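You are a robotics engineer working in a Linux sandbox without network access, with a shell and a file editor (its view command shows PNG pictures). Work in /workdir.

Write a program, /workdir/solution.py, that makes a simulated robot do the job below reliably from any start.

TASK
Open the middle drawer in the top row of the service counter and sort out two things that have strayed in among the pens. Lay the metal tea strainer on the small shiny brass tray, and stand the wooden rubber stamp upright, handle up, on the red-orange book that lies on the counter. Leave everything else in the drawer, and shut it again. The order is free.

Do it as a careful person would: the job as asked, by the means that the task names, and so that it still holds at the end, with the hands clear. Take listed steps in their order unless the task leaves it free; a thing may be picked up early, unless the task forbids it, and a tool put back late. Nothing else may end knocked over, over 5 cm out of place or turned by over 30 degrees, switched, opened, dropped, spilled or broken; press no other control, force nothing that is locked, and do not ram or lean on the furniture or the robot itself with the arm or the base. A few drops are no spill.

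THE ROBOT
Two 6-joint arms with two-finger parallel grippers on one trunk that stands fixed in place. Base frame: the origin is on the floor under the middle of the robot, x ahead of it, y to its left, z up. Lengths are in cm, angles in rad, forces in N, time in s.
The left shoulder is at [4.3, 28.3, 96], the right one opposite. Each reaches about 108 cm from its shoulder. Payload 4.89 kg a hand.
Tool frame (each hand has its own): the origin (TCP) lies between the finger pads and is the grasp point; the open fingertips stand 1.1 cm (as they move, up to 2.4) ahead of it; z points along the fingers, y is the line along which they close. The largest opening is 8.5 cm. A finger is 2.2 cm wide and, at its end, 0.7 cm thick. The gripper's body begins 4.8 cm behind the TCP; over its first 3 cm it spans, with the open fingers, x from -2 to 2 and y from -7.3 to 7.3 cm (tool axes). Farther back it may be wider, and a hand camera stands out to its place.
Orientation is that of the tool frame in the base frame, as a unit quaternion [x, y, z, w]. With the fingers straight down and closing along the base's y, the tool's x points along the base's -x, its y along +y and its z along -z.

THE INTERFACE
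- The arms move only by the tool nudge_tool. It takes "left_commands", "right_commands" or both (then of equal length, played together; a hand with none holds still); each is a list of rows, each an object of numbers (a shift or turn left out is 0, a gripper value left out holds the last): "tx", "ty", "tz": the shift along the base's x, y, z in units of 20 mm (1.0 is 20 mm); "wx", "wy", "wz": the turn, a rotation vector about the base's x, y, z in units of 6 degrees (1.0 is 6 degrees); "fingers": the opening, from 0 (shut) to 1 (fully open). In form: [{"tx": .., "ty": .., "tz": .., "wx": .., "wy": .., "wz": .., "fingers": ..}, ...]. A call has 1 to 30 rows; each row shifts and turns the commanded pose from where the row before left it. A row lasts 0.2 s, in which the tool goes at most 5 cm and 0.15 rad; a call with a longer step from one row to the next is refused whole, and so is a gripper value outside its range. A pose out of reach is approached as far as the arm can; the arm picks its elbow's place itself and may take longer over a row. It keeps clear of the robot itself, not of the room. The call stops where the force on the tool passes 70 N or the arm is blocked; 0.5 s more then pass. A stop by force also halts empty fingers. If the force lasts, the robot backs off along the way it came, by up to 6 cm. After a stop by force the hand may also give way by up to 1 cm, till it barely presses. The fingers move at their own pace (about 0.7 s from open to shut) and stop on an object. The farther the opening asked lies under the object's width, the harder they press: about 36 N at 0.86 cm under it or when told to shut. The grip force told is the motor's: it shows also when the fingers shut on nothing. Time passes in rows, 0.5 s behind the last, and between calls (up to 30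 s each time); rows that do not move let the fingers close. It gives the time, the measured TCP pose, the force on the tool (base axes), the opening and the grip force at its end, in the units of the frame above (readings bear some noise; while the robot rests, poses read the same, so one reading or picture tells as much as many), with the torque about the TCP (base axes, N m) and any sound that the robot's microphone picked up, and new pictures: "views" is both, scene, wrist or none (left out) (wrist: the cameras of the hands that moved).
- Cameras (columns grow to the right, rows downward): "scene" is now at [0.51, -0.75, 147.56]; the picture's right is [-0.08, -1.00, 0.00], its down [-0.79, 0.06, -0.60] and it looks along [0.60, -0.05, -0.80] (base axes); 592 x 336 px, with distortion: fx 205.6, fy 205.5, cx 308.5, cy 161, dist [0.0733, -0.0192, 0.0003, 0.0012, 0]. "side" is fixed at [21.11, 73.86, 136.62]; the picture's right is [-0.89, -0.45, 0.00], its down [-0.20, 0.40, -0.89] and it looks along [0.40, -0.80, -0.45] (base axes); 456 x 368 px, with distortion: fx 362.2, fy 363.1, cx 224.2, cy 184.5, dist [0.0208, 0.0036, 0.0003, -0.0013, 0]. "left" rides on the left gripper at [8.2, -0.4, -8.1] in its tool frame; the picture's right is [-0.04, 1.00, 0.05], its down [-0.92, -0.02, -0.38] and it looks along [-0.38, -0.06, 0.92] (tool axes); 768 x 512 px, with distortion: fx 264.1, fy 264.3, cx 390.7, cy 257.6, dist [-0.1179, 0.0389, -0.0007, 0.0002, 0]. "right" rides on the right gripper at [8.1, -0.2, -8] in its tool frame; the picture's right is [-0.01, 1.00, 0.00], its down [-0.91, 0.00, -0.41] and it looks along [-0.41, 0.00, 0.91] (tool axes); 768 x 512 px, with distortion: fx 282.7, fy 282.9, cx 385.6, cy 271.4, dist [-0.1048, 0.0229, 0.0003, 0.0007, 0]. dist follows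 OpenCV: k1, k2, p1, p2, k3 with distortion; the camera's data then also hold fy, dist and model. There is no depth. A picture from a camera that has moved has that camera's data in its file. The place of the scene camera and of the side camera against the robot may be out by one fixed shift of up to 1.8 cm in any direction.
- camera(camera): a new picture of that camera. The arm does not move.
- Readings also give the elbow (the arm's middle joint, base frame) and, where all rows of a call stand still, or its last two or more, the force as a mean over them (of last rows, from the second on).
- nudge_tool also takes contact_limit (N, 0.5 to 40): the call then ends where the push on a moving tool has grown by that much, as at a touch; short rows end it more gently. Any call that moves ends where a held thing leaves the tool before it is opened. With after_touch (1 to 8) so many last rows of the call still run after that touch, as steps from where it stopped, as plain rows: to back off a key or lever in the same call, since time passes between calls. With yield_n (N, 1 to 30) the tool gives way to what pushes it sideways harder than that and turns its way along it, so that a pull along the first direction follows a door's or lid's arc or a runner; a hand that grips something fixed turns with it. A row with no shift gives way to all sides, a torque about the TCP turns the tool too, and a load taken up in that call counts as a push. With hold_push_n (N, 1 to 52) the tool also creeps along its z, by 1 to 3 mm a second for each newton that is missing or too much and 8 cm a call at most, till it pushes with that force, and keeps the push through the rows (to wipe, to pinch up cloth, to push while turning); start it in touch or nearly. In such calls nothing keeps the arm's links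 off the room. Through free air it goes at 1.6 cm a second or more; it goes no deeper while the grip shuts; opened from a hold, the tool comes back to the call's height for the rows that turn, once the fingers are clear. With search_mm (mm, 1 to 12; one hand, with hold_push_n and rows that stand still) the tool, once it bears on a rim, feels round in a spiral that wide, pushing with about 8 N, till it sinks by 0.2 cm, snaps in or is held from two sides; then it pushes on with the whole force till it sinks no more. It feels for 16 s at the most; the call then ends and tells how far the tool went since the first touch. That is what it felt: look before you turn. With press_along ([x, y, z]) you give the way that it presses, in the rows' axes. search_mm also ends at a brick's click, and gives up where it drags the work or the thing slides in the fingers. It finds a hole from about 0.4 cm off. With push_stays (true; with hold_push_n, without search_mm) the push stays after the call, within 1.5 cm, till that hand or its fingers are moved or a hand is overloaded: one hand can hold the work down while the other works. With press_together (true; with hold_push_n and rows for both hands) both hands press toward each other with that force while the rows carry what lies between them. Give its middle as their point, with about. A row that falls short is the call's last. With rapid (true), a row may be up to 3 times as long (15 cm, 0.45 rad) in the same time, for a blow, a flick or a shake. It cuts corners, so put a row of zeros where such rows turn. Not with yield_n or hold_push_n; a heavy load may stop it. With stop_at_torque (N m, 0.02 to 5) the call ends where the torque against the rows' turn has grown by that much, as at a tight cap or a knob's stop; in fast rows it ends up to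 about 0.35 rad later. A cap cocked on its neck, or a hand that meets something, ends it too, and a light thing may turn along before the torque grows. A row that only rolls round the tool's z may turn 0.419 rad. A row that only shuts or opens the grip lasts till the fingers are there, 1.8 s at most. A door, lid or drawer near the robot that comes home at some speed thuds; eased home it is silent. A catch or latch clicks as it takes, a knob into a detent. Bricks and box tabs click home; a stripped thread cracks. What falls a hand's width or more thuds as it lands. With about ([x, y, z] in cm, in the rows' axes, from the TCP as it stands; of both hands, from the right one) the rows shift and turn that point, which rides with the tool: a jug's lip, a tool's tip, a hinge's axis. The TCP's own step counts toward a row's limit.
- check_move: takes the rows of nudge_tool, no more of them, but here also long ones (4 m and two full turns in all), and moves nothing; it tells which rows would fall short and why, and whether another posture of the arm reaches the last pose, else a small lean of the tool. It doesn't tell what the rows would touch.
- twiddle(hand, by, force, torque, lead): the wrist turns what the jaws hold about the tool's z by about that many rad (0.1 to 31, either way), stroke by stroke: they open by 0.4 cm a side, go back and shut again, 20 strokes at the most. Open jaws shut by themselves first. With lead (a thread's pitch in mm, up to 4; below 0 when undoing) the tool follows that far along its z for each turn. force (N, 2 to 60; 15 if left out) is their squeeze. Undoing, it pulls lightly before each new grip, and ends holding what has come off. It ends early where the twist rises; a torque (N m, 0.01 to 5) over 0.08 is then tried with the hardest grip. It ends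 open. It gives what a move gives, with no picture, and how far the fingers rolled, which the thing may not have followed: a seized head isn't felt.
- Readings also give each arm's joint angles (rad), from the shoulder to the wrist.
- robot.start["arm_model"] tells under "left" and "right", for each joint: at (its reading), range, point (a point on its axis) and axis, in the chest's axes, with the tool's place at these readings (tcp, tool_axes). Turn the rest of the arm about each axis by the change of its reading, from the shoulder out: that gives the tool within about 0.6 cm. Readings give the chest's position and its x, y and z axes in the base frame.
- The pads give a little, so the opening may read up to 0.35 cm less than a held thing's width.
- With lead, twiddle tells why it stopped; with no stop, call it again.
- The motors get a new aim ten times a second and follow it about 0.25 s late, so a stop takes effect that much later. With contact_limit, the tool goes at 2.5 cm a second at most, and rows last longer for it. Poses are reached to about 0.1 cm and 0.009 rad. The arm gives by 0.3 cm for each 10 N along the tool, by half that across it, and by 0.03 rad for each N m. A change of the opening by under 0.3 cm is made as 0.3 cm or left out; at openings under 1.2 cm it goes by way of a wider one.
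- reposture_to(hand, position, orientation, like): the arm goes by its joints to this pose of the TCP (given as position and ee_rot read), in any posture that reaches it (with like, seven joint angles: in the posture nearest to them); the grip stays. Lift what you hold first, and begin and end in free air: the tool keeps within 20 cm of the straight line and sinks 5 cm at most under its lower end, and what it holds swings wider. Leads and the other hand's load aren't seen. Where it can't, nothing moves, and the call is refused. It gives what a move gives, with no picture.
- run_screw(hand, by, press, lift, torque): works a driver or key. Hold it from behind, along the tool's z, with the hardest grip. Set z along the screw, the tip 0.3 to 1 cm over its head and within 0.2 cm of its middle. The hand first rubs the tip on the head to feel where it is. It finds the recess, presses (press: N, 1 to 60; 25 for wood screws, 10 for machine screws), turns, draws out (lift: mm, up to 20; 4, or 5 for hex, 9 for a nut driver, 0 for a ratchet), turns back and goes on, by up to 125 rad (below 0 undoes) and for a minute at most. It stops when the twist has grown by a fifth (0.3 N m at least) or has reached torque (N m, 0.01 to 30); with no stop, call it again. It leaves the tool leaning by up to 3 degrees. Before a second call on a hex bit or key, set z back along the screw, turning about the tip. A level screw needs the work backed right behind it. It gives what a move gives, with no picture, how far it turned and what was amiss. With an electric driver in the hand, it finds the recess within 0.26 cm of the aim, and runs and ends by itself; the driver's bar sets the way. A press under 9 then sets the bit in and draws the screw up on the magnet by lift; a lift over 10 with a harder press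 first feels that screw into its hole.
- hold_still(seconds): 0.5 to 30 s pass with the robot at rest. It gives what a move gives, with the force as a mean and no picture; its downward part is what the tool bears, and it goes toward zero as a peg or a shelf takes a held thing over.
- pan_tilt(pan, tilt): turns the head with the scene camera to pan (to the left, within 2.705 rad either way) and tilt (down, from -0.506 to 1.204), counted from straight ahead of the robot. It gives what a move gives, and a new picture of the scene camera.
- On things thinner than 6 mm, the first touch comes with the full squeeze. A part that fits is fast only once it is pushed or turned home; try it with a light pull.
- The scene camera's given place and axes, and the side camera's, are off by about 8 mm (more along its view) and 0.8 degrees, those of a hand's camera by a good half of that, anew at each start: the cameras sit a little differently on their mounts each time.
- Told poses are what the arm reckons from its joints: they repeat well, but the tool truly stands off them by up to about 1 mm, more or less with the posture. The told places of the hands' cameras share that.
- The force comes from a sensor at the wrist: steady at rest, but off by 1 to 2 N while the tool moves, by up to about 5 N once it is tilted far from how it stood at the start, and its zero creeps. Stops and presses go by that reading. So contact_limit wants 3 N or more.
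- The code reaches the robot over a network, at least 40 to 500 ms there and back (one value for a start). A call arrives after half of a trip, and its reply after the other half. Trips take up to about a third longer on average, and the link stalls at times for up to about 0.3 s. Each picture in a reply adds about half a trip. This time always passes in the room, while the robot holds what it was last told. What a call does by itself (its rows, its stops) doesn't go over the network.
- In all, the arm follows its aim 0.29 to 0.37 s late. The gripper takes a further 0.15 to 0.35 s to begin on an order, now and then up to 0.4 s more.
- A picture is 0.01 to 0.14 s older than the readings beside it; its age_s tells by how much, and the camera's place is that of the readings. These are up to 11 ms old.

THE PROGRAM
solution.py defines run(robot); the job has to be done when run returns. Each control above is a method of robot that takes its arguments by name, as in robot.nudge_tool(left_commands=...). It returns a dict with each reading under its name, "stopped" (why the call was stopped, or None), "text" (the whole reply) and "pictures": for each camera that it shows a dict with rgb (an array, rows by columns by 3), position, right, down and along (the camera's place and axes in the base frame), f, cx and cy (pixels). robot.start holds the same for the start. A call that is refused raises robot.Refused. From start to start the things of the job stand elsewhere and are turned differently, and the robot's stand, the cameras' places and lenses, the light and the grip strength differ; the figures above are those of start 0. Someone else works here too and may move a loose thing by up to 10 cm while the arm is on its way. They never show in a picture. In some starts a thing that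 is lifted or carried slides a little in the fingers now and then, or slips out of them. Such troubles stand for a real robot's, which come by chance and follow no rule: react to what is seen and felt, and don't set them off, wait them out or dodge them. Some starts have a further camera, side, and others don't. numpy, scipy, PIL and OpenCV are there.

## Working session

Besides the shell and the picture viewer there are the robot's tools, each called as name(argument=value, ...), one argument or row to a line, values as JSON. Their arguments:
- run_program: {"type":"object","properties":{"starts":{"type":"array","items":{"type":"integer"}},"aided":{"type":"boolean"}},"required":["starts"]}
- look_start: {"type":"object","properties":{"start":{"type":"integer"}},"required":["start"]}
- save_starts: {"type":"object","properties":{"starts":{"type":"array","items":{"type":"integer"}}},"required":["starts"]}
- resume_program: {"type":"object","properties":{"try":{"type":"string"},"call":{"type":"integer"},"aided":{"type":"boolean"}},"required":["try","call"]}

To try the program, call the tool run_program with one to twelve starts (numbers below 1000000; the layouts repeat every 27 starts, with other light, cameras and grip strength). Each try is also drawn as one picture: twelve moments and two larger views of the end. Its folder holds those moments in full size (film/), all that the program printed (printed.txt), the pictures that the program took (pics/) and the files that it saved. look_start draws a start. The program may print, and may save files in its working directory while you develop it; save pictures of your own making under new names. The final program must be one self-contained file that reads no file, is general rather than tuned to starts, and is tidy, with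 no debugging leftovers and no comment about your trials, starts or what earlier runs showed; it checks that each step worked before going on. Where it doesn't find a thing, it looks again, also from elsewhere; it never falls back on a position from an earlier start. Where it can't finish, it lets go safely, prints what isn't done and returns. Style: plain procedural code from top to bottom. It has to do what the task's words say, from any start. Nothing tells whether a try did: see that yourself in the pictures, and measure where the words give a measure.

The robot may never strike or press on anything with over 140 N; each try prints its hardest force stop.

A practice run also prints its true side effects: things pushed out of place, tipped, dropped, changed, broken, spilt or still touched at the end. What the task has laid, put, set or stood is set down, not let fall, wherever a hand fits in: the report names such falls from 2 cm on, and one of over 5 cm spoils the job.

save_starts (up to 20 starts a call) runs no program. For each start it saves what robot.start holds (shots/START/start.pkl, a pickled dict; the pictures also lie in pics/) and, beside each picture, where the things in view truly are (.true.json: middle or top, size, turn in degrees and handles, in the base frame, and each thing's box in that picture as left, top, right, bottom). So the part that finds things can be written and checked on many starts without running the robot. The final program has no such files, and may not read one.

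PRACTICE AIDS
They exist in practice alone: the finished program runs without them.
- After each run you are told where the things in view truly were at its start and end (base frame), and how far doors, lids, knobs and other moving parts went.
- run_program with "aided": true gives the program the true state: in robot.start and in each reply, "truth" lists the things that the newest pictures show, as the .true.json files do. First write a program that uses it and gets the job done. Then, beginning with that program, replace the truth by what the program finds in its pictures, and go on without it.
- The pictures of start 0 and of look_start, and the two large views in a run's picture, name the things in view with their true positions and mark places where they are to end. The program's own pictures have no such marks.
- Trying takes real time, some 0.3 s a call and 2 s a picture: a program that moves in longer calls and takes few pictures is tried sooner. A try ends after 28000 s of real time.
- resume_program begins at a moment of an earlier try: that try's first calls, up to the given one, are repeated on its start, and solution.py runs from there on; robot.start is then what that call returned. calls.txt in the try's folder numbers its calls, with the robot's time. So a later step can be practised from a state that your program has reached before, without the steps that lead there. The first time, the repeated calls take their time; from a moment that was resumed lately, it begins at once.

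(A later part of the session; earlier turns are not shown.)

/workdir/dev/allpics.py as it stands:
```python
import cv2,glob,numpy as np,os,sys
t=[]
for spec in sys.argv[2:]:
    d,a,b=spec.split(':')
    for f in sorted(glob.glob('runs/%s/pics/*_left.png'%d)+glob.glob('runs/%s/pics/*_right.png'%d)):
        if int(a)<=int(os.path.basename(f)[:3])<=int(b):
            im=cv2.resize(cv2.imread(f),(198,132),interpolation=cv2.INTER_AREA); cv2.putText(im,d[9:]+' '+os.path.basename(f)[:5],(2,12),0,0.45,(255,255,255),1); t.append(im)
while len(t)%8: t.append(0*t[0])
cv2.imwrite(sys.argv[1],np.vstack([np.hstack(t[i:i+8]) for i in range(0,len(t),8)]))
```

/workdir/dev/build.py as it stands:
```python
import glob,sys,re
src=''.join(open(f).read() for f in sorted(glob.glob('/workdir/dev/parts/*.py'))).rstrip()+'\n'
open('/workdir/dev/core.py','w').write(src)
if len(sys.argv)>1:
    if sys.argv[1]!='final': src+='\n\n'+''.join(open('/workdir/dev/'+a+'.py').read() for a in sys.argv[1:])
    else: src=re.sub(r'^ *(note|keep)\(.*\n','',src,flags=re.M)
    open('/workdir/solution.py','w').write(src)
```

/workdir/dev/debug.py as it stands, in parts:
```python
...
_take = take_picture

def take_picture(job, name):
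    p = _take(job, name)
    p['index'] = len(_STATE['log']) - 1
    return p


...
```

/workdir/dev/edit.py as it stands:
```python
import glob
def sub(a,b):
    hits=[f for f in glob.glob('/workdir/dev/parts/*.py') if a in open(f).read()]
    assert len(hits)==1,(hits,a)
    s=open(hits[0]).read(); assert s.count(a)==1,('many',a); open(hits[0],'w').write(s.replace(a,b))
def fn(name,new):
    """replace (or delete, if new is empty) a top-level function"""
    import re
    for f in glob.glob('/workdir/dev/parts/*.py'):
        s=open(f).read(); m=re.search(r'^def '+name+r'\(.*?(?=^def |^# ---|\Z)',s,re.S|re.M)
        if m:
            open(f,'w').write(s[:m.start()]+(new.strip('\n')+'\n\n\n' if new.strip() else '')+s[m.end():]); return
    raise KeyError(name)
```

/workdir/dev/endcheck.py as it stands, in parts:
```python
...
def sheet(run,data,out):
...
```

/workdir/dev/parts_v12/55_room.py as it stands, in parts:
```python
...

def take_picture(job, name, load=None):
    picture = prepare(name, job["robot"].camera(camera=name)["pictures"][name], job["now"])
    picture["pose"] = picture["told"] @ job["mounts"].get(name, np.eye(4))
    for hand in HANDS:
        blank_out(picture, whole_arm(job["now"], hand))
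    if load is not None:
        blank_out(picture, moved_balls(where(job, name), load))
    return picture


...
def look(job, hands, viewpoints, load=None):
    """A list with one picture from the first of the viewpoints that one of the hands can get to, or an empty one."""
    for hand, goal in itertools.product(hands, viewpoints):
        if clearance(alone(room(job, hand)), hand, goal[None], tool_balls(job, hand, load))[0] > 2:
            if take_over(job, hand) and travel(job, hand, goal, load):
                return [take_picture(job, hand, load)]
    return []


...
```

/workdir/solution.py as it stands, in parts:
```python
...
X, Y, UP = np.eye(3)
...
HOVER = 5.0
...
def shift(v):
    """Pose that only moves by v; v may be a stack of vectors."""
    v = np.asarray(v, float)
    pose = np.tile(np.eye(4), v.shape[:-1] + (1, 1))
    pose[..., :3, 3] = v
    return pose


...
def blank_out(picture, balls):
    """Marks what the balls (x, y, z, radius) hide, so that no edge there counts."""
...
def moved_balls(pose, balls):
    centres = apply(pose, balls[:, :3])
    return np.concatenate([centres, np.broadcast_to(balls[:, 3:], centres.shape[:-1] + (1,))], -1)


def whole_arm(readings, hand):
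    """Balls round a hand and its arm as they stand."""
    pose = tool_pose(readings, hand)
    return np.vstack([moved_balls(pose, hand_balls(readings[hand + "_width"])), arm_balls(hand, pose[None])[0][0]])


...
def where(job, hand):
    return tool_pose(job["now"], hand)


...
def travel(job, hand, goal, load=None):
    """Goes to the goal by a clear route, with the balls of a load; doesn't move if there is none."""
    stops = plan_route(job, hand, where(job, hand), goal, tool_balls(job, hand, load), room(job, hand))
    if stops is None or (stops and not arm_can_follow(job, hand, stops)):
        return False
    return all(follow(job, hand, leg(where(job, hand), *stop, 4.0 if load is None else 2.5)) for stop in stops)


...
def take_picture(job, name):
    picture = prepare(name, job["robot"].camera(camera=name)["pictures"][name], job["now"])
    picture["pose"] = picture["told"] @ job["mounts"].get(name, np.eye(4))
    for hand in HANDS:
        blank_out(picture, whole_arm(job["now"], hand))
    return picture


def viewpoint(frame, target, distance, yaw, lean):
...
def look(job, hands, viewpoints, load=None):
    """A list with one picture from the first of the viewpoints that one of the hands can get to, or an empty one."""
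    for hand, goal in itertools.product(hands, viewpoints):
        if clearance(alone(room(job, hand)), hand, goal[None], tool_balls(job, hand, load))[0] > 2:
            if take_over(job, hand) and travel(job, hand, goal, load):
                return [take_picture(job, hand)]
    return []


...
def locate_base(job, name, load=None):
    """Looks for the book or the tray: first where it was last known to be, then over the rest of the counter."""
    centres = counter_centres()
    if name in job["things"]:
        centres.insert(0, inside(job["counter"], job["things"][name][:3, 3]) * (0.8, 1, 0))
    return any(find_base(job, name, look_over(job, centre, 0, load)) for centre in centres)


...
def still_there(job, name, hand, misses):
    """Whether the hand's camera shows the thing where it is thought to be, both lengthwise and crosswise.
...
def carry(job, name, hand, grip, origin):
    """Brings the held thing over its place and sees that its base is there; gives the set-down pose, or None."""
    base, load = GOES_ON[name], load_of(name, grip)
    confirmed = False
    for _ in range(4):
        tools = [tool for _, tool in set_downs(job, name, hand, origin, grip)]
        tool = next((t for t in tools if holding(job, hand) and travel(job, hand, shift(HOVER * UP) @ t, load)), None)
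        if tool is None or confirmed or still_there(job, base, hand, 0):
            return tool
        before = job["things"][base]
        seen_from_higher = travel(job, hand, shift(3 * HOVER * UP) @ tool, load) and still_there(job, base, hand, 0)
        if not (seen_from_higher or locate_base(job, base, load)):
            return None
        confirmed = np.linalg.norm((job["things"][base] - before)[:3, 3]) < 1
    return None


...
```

```bash
cd /workdir/dev && python3 - <<'E'
from edit import *
sub('''def take_picture(job, name):
''','''def take_picture(job, name, load=None):
    """A picture in which whatever the arms hide, and the load of the camera's hand, is blanked out."""
''')
sub('''        blank_out(picture, whole_arm(job["now"], hand))
''','''        blank_out(picture, whole_arm(job["now"], hand))
    if load is not None:
        blank_out(picture, moved_balls(picture["tool"], load))
''')
sub('''                return [take_picture(job, hand)]''','''                return [take_picture(job, hand, load)]''')
sub('''        seen_from_higher = travel(job, hand, shift(3 * HOVER * UP) @ tool, load) and still_there(job, base, hand, 0)
        if not (seen_from_higher or locate_base(job, base, load)):''','''        backed_off = travel(job, hand, where(job, hand) @ shift(-12 * UP), load)
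        if not ((backed_off and still_there(job, base, hand, 0)) or locate_base(job, base, load)):''')
s=open('debug.py').read().replace("def take_picture(job, name):\n    p = _take(job, name)","def take_picture(job, name, load=None):\n    p = _take(job, name, load)"); open('debug.py','w').write(s)
E
cd /workdir && python3 dev/build.py final && diff dev/solution_v21.py solution.py; awk 'length>120' solution.py | wc -l; python3 -m pyflakes solution.py 2>&1 | head -3; md5sum solution.py; cp solution.py dev/solution_v24.py
```

```text
748c748,749
< def take_picture(job, name):
---
> def take_picture(job, name, load=None):
>     """A picture in which whatever the arms hide, and the load of the camera's hand, is blanked out."""
752a754,755
>     if load is not None:
>         blank_out(picture, moved_balls(picture["tool"], load))
766c769
<                 return [take_picture(job, hand)]
---
>                 return [take_picture(job, hand, load)]
1192,1193c1195,1196
<         seen_from_higher = travel(job, hand, shift(3 * HOVER * UP) @ tool, load) and still_there(job, base, hand, 0)
<         if not (seen_from_higher or locate_base(job, base, load)):
---
>         backed_off = travel(job, hand, where(job, hand) @ shift(-12 * UP), load)
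>         if not ((backed_off and still_there(job, base, hand, 0)) or locate_base(job, base, load)):
0
python3.13: No module named pyflakes
9a1429c679aa5cbc9f2e10d675d579e8  solution.py
```

run_program(
  starts=[2724,2725,2726,5416,5408,5413,5411,5402,5400,5401,5403,5404],
)

```text
start 2724: the program ran to its end; ended at 298 s after 188 calls; force stops 0; side effects: none; picture: runs/024_start2724/film.png
truly, at the start (base frame, cm): middle top drawer middle [85.6, -4.2, 63.0], slid to 0.0 (shut 0.0, open 40.0); book middle [91.7, 14.7, 87.0], turned -94.0 degrees; brass tray top [97.8, -14.1, 86.3], turned 97.0 degrees
truly, at the end (base frame, cm): middle top drawer middle [85.6, -4.2, 63.0], slid to 0.0 (shut 0.0, open 40.0); rubber stamp middle [91.8, 14.8, 92.4], turned 126.0 degrees; book middle [91.7, 14.7, 87.0], turned -74.0 degrees; tea strainer middle [97.9, -13.9, 88.6], turned -82.0 degrees; brass tray top [97.8, -14.1, 86.3], turned 97.0 degrees
truly, parts that move: middle top drawer slides from 0 (shut) to 400 (open) mm: 0 at the start, 0 to 392.9 on the way, 0 at the end; cover of slow sundays turns from 0 (shut) to 178 (open) degrees: -0 at the start, -0 to -0 on the way, -0 at the end; middle second drawer slides from 0 (shut) to 400 (open) mm: 35.2 at the start, 35.2 to 35.2 on the way, 35.2 at the end; left top drawer slides from 0 (shut) to 400 (open) mm: 71.9 at the start, 71.9 to 71.9 on the way, 71.9 at the end; towel warmer door turns from 0 (shut) to 110 (open) degrees: 0 at the start, 0 to 0 on the way, 0 at the end; towel warmer switch turns from 0 (shut) to 44 (open) degrees: 0 at the start, 0 to 0 on the way, 0 at the end; ink pad lid turns from 0 (shut) to 120 (open) degrees: -0 at the start, -0 to -0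 on the way, -0 at the end; right top drawer slides from 0 (shut) to 400 (open) mm: 43.1 at the start, 43.1 to 43.1 on the way, 43.1 at the end
All done.

start 2725: the program ran to its end; ended at 319 s after 189 calls; force stops 0; side effects: none; picture: runs/024_start2725/film.png
truly, at the start (base frame, cm): middle top drawer middle [82.3, -10.4, 62.8], slid to 0.0 (shut 0.0, open 40.0); book middle [91.1, 5.5, 86.8], turned -99.0 degrees; brass tray top [88.7, -24.9, 86.0], turned -84.0 degrees; brass tray middle [88.7, -24.9, 86.3], turned -84.0 degrees; cover of slow sundays middle [91.0, 5.3, 88.1], turned to -0.0 degrees (shut 0.0, open 178.0)
truly, at the end (base frame, cm): middle top drawer middle [82.3, -10.4, 62.8], slid to 0.0 (shut 0.0, open 40.0); rubber stamp middle [91.2, 5.3, 92.1], turned 20.0 degrees; book middle [91.1, 5.5, 86.8], turned -87.0 degrees; tea strainer middle [88.9, -25.5, 88.4], turned 98.0 degrees; brass tray top [88.7, -24.9, 86.0], turned -84.0 degrees
truly, parts that move: middle top drawer slides from 0 (shut) to 400 (open) mm: 0 at the start, 0 to 393.6 on the way, 0 at the end; cover of slow sundays turns from 0 (shut) to 178 (open) degrees: -0 at the start, -0 to -0 on the way, -0 at the end; middle second drawer slides from 0 (shut) to 400 (open) mm: 0 at the start, 0 to 0 on the way, 0 at the end; towel warmer door turns from 0 (shut) to 110 (open) degrees: 0 at the start, 0 to 0 on the way, 0 at the end; towel warmer switch turns from 0 (shut) to 44 (open) degrees: 0 at the start, 0 to 0 on the way, 0 at the end; ink pad lid turns from 0 (shut) to 120 (open) degrees: -0 at the start, -0 to -0 on the way, -0 at the end; lamp button slides from 0 (shut) to 2 (open) mm: -0 at the start, -0 to -0 on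 the way, -0 at the end; left top drawer slides from 0 (shut) to 400 (open) mm: 49.7 at the start, 49.7 to 49.7 on the way, 49.7 at the end
All done.

start 2726: the program ran to its end; ended at 323 s after 185 calls; force stops 0; side effects: none; picture: runs/024_start2726/film.png
truly, at the start (base frame, cm): middle top drawer middle [81.6, 3.9, 61.5], slid to 6.96 (shut 0.0, open 40.0); book middle [93.1, 23.6, 85.5], turned -100.0 degrees; tea strainer middle [73.1, -10.9, 60.2], turned 92.0 degrees; brass tray top [92.7, -14.3, 84.8], turned 116.0 degrees; brass tray middle [92.7, -14.3, 85.1], turned 116.0 degrees
truly, at the end (base frame, cm): middle top drawer middle [88.5, 4.6, 61.5], slid to 0.0 (shut 0.0, open 40.0); rubber stamp middle [93.2, 23.4, 90.9], turned -26.0 degrees; book middle [93.1, 23.6, 85.5], turned -94.0 degrees; tea strainer middle [92.6, -14.5, 87.2], turned -66.0 degrees; brass tray top [92.7, -14.3, 84.8], turned 116.0 degrees
truly, parts that move: middle top drawer slides from 0 (shut) to 400 (open) mm: 69.6 at the start, -0 to 394.3 on the way, 0 at the end; cover of slow sundays turns from 0 (shut) to 178 (open) degrees: -0 at the start, -0 to -0 on the way, -0 at the end; middle second drawer slides from 0 (shut) to 400 (open) mm: 0 at the start, 0 to 0 on the way, 0 at the end; towel warmer door turns from 0 (shut) to 110 (open) degrees: 0 at the start, 0 to 0 on the way, 0 at the end; lamp button slides from 0 (shut) to 2 (open) mm: -0 at the start, -0 to -0 on the way, -0 at the end; towel warmer switch turns from 0 (shut) to 44 (open) degrees: 0 at the start, 0 to 0 on the way, 0 at the end; ink pad lid turns from 0 (shut) to 120 (open) degrees: -0 at the start, -0 to -0 on the way, -0 at the end; right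 top drawer slides from 0 (shut) to 400 (open) mm: 0 at the start, 0 to 0 on the way, 0 at the end
All done.

start 5416: the program ran to its end; ended at 325 s after 201 calls; force stops 0; side effects: none; picture: runs/024_start5416/film.png
truly, at the start (base frame, cm): middle top drawer middle [82.2, 1.6, 61.9], slid to 0.0 (shut 0.0, open 40.0); book middle [87.7, 20.5, 85.9], turned -99.0 degrees; brass tray top [90.6, -3.2, 85.2], turned -48.0 degrees; cover of slow sundays middle [87.7, 20.3, 87.2], turned to -0.0 degrees (shut 0.0, open 178.0); brass tray middle [90.6, -3.2, 85.5], turned -48.0 degrees
truly, at the end (base frame, cm): middle top drawer middle [82.1, 1.6, 61.9], slid to 0.0 (shut 0.0, open 40.0); rubber stamp middle [87.7, 20.5, 91.3], turned -37.0 degrees; book middle [87.7, 20.5, 85.9], turned -100.0 degrees; tea strainer middle [90.6, -3.3, 87.5], turned 133.0 degrees; brass tray top [90.6, -3.2, 85.2], turned -48.0 degrees
truly, parts that move: middle top drawer slides from 0 (shut) to 400 (open) mm: 0 at the start, 0 to 396.9 on the way, 0 at the end; cover of slow sundays turns from 0 (shut) to 178 (open) degrees: -0 at the start, -0 to -0 on the way, -0 at the end; middle second drawer slides from 0 (shut) to 400 (open) mm: 0 at the start, 0 to 0 on the way, 0 at the end; right top drawer slides from 0 (shut) to 400 (open) mm: 61.3 at the start, 61.3 to 61.3 on the way, 61.3 at the end; towel warmer door turns from 0 (shut) to 110 (open) degrees: 0 at the start, 0 to 0 on the way, 0 at the end; ink pad lid turns from 0 (shut) to 120 (open) degrees: -0 at the start, -0 to -0 on the way, -0 at the end; towel warmer switch turns from 0 (shut) to 44 (open) degrees: 0 at the start, 0 to 0 on the way, 0 at the end; left top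 drawer slides from 0 (shut) to 400 (open) mm: 76 at the start, 76 to 76 on the way, 76 at the end
All done.

start 5408: the program ran to its end; ended at 334 s after 183 calls; force stops 0; side effects: none; picture: runs/024_start5408/film.png
truly, at the start (base frame, cm): middle top drawer middle [93.0, -42.1, 61.3], slid to 5.95 (shut 0.0, open 40.0); book middle [108.2, -22.3, 85.3], turned -96.0 degrees; brass tray top [96.2, -79.8, 84.6], turned 152.0 degrees
truly, at the end (base frame, cm): middle top drawer middle [98.9, -42.1, 61.3], slid to 0.0 (shut 0.0, open 40.0); rubber stamp middle [108.2, -22.1, 90.7], turned 144.0 degrees; book middle [108.2, -22.3, 85.3], turned -90.0 degrees; tea strainer middle [96.3, -79.7, 87.0], turned 153.0 degrees; brass tray top [96.2, -79.8, 84.6], turned 152.0 degrees
truly, parts that move: middle top drawer slides from 0 (shut) to 400 (open) mm: 59.5 at the start, -0 to 394.2 on the way, 0 at the end; middle second drawer slides from 0 (shut) to 400 (open) mm: 0 at the start, 0 to 0 on the way, 0 at the end; cover of slow sundays turns from 0 (shut) to 178 (open) degrees: -0 at the start, -0 to -0 on the way, -0 at the end; towel warmer door turns from 0 (shut) to 110 (open) degrees: 0 at the start, 0 to 0 on the way, 0 at the end; lamp button slides from 0 (shut) to 2 (open) mm: -0 at the start, -0 to -0 on the way, -0 at the end; towel warmer switch turns from 0 (shut) to 44 (open) degrees: 0 at the start, 0 to 0 on the way, 0 at the end; right top drawer slides from 0 (shut) to 400 (open) mm: 0 at the start, 0 to 0 on the way, 0 at the end; ink pad lid turns from 0 (shut) to 120 (open) degrees: -0 at the start, -0 to -0 on the way, -0 at the end
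All done.

start 5413: the program ran to its end; ended at 328 s after 185 calls; force stops 0; side effects: none; picture: runs/024_start5413/film.png
truly, at the start (base frame, cm): middle top drawer middle [83.8, 2.2, 62.6], slid to 0.0 (shut 0.0, open 40.0); book middle [87.9, 23.0, 86.6], turned -88.0 degrees; brass tray top [76.9, -22.7, 85.8], turned -25.0 degrees; brass tray middle [76.9, -22.7, 86.1], turned -25.0 degrees; cover of slow sundays middle [87.9, 22.9, 87.9], turned to -0.0 degrees (shut 0.0, open 178.0)
truly, at the end (base frame, cm): middle top drawer middle [83.7, 2.2, 62.6], slid to 0.03 (shut 0.0, open 40.0); rubber stamp middle [87.8, 23.1, 91.9], turned -164.0 degrees; book middle [87.9, 23.0, 86.6], turned -97.0 degrees; tea strainer middle [77.1, -23.0, 88.2], turned 155.0 degrees; brass tray top [76.9, -22.7, 85.8], turned -25.0 degrees
truly, parts that move: middle top drawer slides from 0 (shut) to 400 (open) mm: 0 at the start, 0 to 394 on the way, 0.3 at the end; cover of slow sundays turns from 0 (shut) to 178 (open) degrees: -0 at the start, -0 to -0 on the way, -0 at the end; towel warmer door turns from 0 (shut) to 110 (open) degrees: 0 at the start, 0 to 0 on the way, 0 at the end; middle second drawer slides from 0 (shut) to 400 (open) mm: 0 at the start, 0 to 0 on the way, 0 at the end; right top drawer slides from 0 (shut) to 400 (open) mm: 0 at the start, 0 to 0 on the way, 0 at the end; towel warmer switch turns from 0 (shut) to 44 (open) degrees: 0 at the start, 0 to 0 on the way, 0 at the end
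All done.

start 5411: the program ran to its end; ended at 272 s after 180 calls; force stops 0; side effects: none; picture: runs/024_start5411/film.png
truly, at the start (base frame, cm): middle top drawer middle [81.7, -13.9, 62.2], slid to 5.7 (shut 0.0, open 40.0); book middle [98.5, 0.4, 86.2], turned -86.0 degrees; tea strainer middle [78.5, -33.2, 60.9], turned 163.0 degrees; brass tray top [80.3, -45.4, 85.5], turned 170.0 degrees; brass tray middle [80.3, -45.4, 85.8], turned 170.0 degrees
truly, at the end (base frame, cm): middle top drawer middle [87.3, -14.6, 62.2], slid to 0.04 (shut 0.0, open 40.0); rubber stamp middle [98.7, 0.2, 91.6], turned 95.0 degrees; book middle [98.5, 0.4, 86.2], turned -77.0 degrees; tea strainer middle [80.8, -45.2, 87.9], turned 171.0 degrees; brass tray top [80.3, -45.4, 85.5], turned 170.0 degrees
truly, parts that move: middle top drawer slides from 0 (shut) to 400 (open) mm: 57 at the start, 0.4 to 392.3 on the way, 0.4 at the end; cover of slow sundays turns from 0 (shut) to 178 (open) degrees: -0 at the start, -0 to -0 on the way, -0 at the end; middle second drawer slides from 0 (shut) to 400 (open) mm: 0 at the start, 0 to 0 on the way, 0 at the end; left top drawer slides from 0 (shut) to 400 (open) mm: 0 at the start, 0 to 0 on the way, 0 at the end; towel warmer door turns from 0 (shut) to 110 (open) degrees: 0 at the start, 0 to 0 on the way, 0 at the end; towel warmer switch turns from 0 (shut) to 44 (open) degrees: 0 at the start, 0 to 0 on the way, 0 at the end; right top drawer slides from 0 (shut) to 400 (open) mm: 57.5 at the start, 57.5 to 57.5 on the way, 57.5 at the end
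All done.

start 5402: the program ran to its end; ended at 286 s after 189 calls; force stops 0; side effects: none; picture: runs/024_start5402/film.png
truly, at the start (base frame, cm): middle top drawer middle [82.8, 7.1, 61.5], slid to 0.0 (shut 0.0, open 40.0); book middle [88.3, 28.5, 85.5], turned -76.0 degrees; brass tray top [82.9, -24.0, 84.7], turned 67.0 degrees; brass tray middle [82.9, -24.0, 85.0], turned 67.0 degrees
truly, at the end (base frame, cm): middle top drawer middle [82.8, 7.1, 61.5], slid to 0.02 (shut 0.0, open 40.0); rubber stamp middle [88.4, 28.4, 90.8], turned 102.0 degrees; book middle [88.3, 28.5, 85.5], turned -74.0 degrees; tea strainer middle [82.8, -24.0, 87.1], turned -112.0 degrees; brass tray top [82.9, -24.0, 84.7], turned 67.0 degrees
truly, parts that move: middle top drawer slides from 0 (shut) to 400 (open) mm: 0 at the start, 0 to 391 on the way, 0.2 at the end; cover of slow sundays turns from 0 (shut) to 178 (open) degrees: -0 at the start, -0 to -0 on the way, -0 at the end; middle second drawer slides from 0 (shut) to 400 (open) mm: 73.6 at the start, 73.6 to 73.6 on the way, 73.6 at the end; towel warmer door turns from 0 (shut) to 110 (open) degrees: 0 at the start, 0 to 0 on the way, 0 at the end; towel warmer switch turns from 0 (shut) to 44 (open) degrees: 0 at the start, 0 to 0 on the way, 0 at the end; right top drawer slides from 0 (shut) to 400 (open) mm: 0 at the start, 0 to 0 on the way, 0 at the end
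All done.

start 5400: the program ran to its end; ended at 296 s after 184 calls; force stops 0; side effects: none; picture: runs/024_start5400/film.png
truly, at the start (base frame, cm): middle top drawer middle [90.3, 0.8, 61.7], slid to 0.0 (shut 0.0, open 40.0); book middle [97.3, 17.7, 85.8], turned -81.0 degrees; brass tray top [97.1, -18.6, 85.0], turned -47.0 degrees
truly, at the end (base frame, cm): middle top drawer middle [90.3, 0.8, 61.7], slid to 0.0 (shut 0.0, open 40.0); rubber stamp middle [96.8, 17.1, 91.1], turned -144.0 degrees; book middle [97.3, 17.7, 85.8], turned -100.0 degrees; tea strainer middle [96.9, -18.6, 87.4], turned 152.0 degrees; brass tray top [97.1, -18.6, 85.0], turned -47.0 degrees
truly, parts that move: middle top drawer slides from 0 (shut) to 400 (open) mm: 0 at the start, 0 to 394.7 on the way, 0 at the end; cover of slow sundays turns from 0 (shut) to 178 (open) degrees: -0 at the start, -0 to -0 on the way, -0 at the end; middle second drawer slides from 0 (shut) to 400 (open) mm: 0 at the start, 0 to 0 on the way, 0 at the end; left top drawer slides from 0 (shut) to 400 (open) mm: 43.6 at the start, 43.6 to 43.6 on the way, 43.6 at the end; towel warmer door turns from 0 (shut) to 110 (open) degrees: 0 at the start, 0 to 0 on the way, 0 at the end; towel warmer switch turns from 0 (shut) to 44 (open) degrees: 0 at the start, 0 to 0 on the way, 0 at the end; ink pad lid turns from 0 (shut) to 120 (open) degrees: -0 at the start, -0 to -0 on the way, -0 at the end
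All done.

start 5401: the program ran to its end; ended at 331 s after 186 calls; force stops 0; side effects: none; picture: runs/024_start5401/film.png
truly, at the start (base frame, cm): middle top drawer middle [80.3, -12.1, 61.7], slid to 0.0 (shut 0.0, open 40.0); book middle [89.0, 5.8, 85.7], turned -110.0 degrees; brass tray top [79.5, -30.4, 85.0], turned 37.0 degrees; brass tray middle [79.5, -30.4, 85.3], turned 37.0 degrees; cover of slow sundays middle [89.0, 5.7, 87.0], turned to -0.0 degrees (shut 0.0, open 178.0); teacup middle [101.0, -51.9, 88.3], turned -119.0 degrees
truly, at the end (base frame, cm): middle top drawer middle [80.3, -12.1, 61.7], slid to 0.0 (shut 0.0, open 40.0); rubber stamp middle [89.1, 5.8, 91.1], turned -109.0 degrees; book middle [89.0, 5.8, 85.7], turned -102.0 degrees; tea strainer middle [79.3, -30.1, 87.4], turned -140.0 degrees; brass tray top [79.5, -30.4, 85.0], turned 37.0 degrees
truly, parts that move: middle top drawer slides from 0 (shut) to 400 (open) mm: 0 at the start, 0 to 392.6 on the way, 0 at the end; cover of slow sundays turns from 0 (shut) to 178 (open) degrees: -0 at the start, -0 to -0 on the way, -0 at the end; middle second drawer slides from 0 (shut) to 400 (open) mm: 0 at the start, 0 to 0 on the way, 0 at the end; left top drawer slides from 0 (shut) to 400 (open) mm: 45.4 at the start, 45.4 to 45.4 on the way, 45.4 at the end; towel warmer door turns from 0 (shut) to 110 (open) degrees: 0 at the start, 0 to 0 on the way, 0 at the end; towel warmer switch turns from 0 (shut) to 44 (open) degrees: 0 at the start, 0 to 0 on the way, 0 at the end; ink pad lid turns from 0 (shut) to 120 (open) degrees: -0 at the start, -0 to -0 on the way, -0 at the end; right top drawer slides from 0 (shut) to 400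 (open) mm: 0 at the start, 0 to 0 on the way, 0 at the end
All done.

start 5403: the program ran to its end; ended at 308 s after 186 calls; force stops 0; side effects: none; picture: runs/024_start5403/film.png
truly, at the start (base frame, cm): middle top drawer middle [81.3, 3.7, 61.6], slid to 0.0 (shut 0.0, open 40.0); book middle [87.3, 22.6, 85.6], turned -98.0 degrees; brass tray top [77.3, -5.3, 84.8], turned 116.0 degrees; brass tray middle [77.3, -5.3, 85.1], turned 116.0 degrees; cover of slow sundays middle [87.2, 22.4, 86.9], turned to -0.0 degrees (shut 0.0, open 178.0)
truly, at the end (base frame, cm): middle top drawer middle [81.3, 3.7, 61.6], slid to 0.0 (shut 0.0, open 40.0); rubber stamp middle [87.4, 22.6, 90.9], turned -38.0 degrees; book middle [87.3, 22.6, 85.6], turned -83.0 degrees; tea strainer middle [77.4, -5.4, 87.2], turned 116.0 degrees; brass tray top [77.3, -5.3, 84.8], turned 116.0 degrees
truly, parts that move: middle top drawer slides from 0 (shut) to 400 (open) mm: 0 at the start, 0 to 392 on the way, 0 at the end; cover of slow sundays turns from 0 (shut) to 178 (open) degrees: -0 at the start, -0 to -0 on the way, -0 at the end; middle second drawer slides from 0 (shut) to 400 (open) mm: 0 at the start, 0 to 0 on the way, 0 at the end; towel warmer door turns from 0 (shut) to 110 (open) degrees: 0 at the start, 0 to 0 on the way, 0 at the end; towel warmer switch turns from 0 (shut) to 44 (open) degrees: 0 at the start, 0 to 0 on the way, 0 at the end; right top drawer slides from 0 (shut) to 400 (open) mm: 0 at the start, 0 to 0 on the way, 0 at the end
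All done.

start 5404: the program ran to its end; ended at 342 s after 203 calls; force stops 0; side effects: none; picture: runs/024_start5404/film.png
truly, at the start (base frame, cm): middle top drawer middle [85.4, 2.3, 63.1], slid to 3.41 (shut 0.0, open 40.0); book middle [95.3, 19.4, 87.1], turned -72.0 degrees; tea strainer middle [79.5, -11.3, 61.8], turned -4.0 degrees; brass tray top [80.5, -5.1, 86.4], turned -51.0 degrees; brass tray middle [80.5, -5.1, 86.7], turned -51.0 degrees; cover of slow sundays middle [95.4, 19.2, 88.4], turned to -0.0 degrees (shut 0.0, open 178.0)
truly, at the end (base frame, cm): middle top drawer middle [88.8, 2.4, 63.1], slid to 0.0 (shut 0.0, open 40.0); rubber stamp middle [95.4, 19.3, 92.5], turned 32.0 degrees; book middle [95.3, 19.4, 87.1], turned -66.0 degrees; tea strainer middle [80.3, -4.8, 88.8], turned -52.0 degrees; brass tray top [80.5, -5.1, 86.4], turned -51.0 degrees
truly, parts that move: middle top drawer slides from 0 (shut) to 400 (open) mm: 34.1 at the start, 0 to 392.9 on the way, 0 at the end; cover of slow sundays turns from 0 (shut) to 178 (open) degrees: -0 at the start, -0 to -0 on the way, -0 at the end; lamp button slides from 0 (shut) to 2 (open) mm: -0 at the start, -0 to -0 on the way, -0 at the end; towel warmer door turns from 0 (shut) to 110 (open) degrees: 0 at the start, 0 to 0 on the way, 0 at the end; middle second drawer slides from 0 (shut) to 400 (open) mm: 0 at the start, 0 to 0 on the way, 0 at the end; left top drawer slides from 0 (shut) to 400 (open) mm: 0 at the start, 0 to 0 on the way, 0 at the end; towel warmer switch turns from 0 (shut) to 44 (open) degrees: 0 at the start, 0 to 0 on the way, 0 at the end; ink pad lid turns from 0 (shut) to 120 (open) degrees: -0 at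 the start, -0 to -0 on the way, -0 at the end
All done.
```

```bash
cd /workdir && python3 dev/allpics.py dev/m0.png 024_start5416:138:200 024_start5404:60:200
python3 - <<'E'
import sys; sys.path.insert(0,'dev')
import endcheck
D={2724:([91.7,14.7,87.0],[97.8,-14.1,86.3]),2725:([91.1,5.5,86.8],[88.7,-24.9,86.0]),2726:([93.1,23.6,85.5],[92.7,-14.3,84.8]),5416:([87.7,20.5,85.9],[90.6,-3.2,85.2]),5408:([108.2,-22.3,85.3],[96.2,-79.8,84.6]),5413:([87.9,23.0,86.6],[76.9,-22.7,85.8]),5411:([98.5,0.4,86.2],[80.3,-45.4,85.5]),5402:([88.3,28.5,85.5],[82.9,-24.0,84.7]),5400:([97.3,17.7,85.8],[97.1,-18.6,85.0]),5401:([89.0,5.8,85.7],[79.5,-30.4,85.0]),5403:([87.3,22.6,85.6],[77.3,-5.3,84.8]),5404:([95.3,19.4,87.1],[80.5,-5.1,86.4])}
endcheck.sheet('024',D,'dev/end24.png')
E
```

```text
(no output)
```

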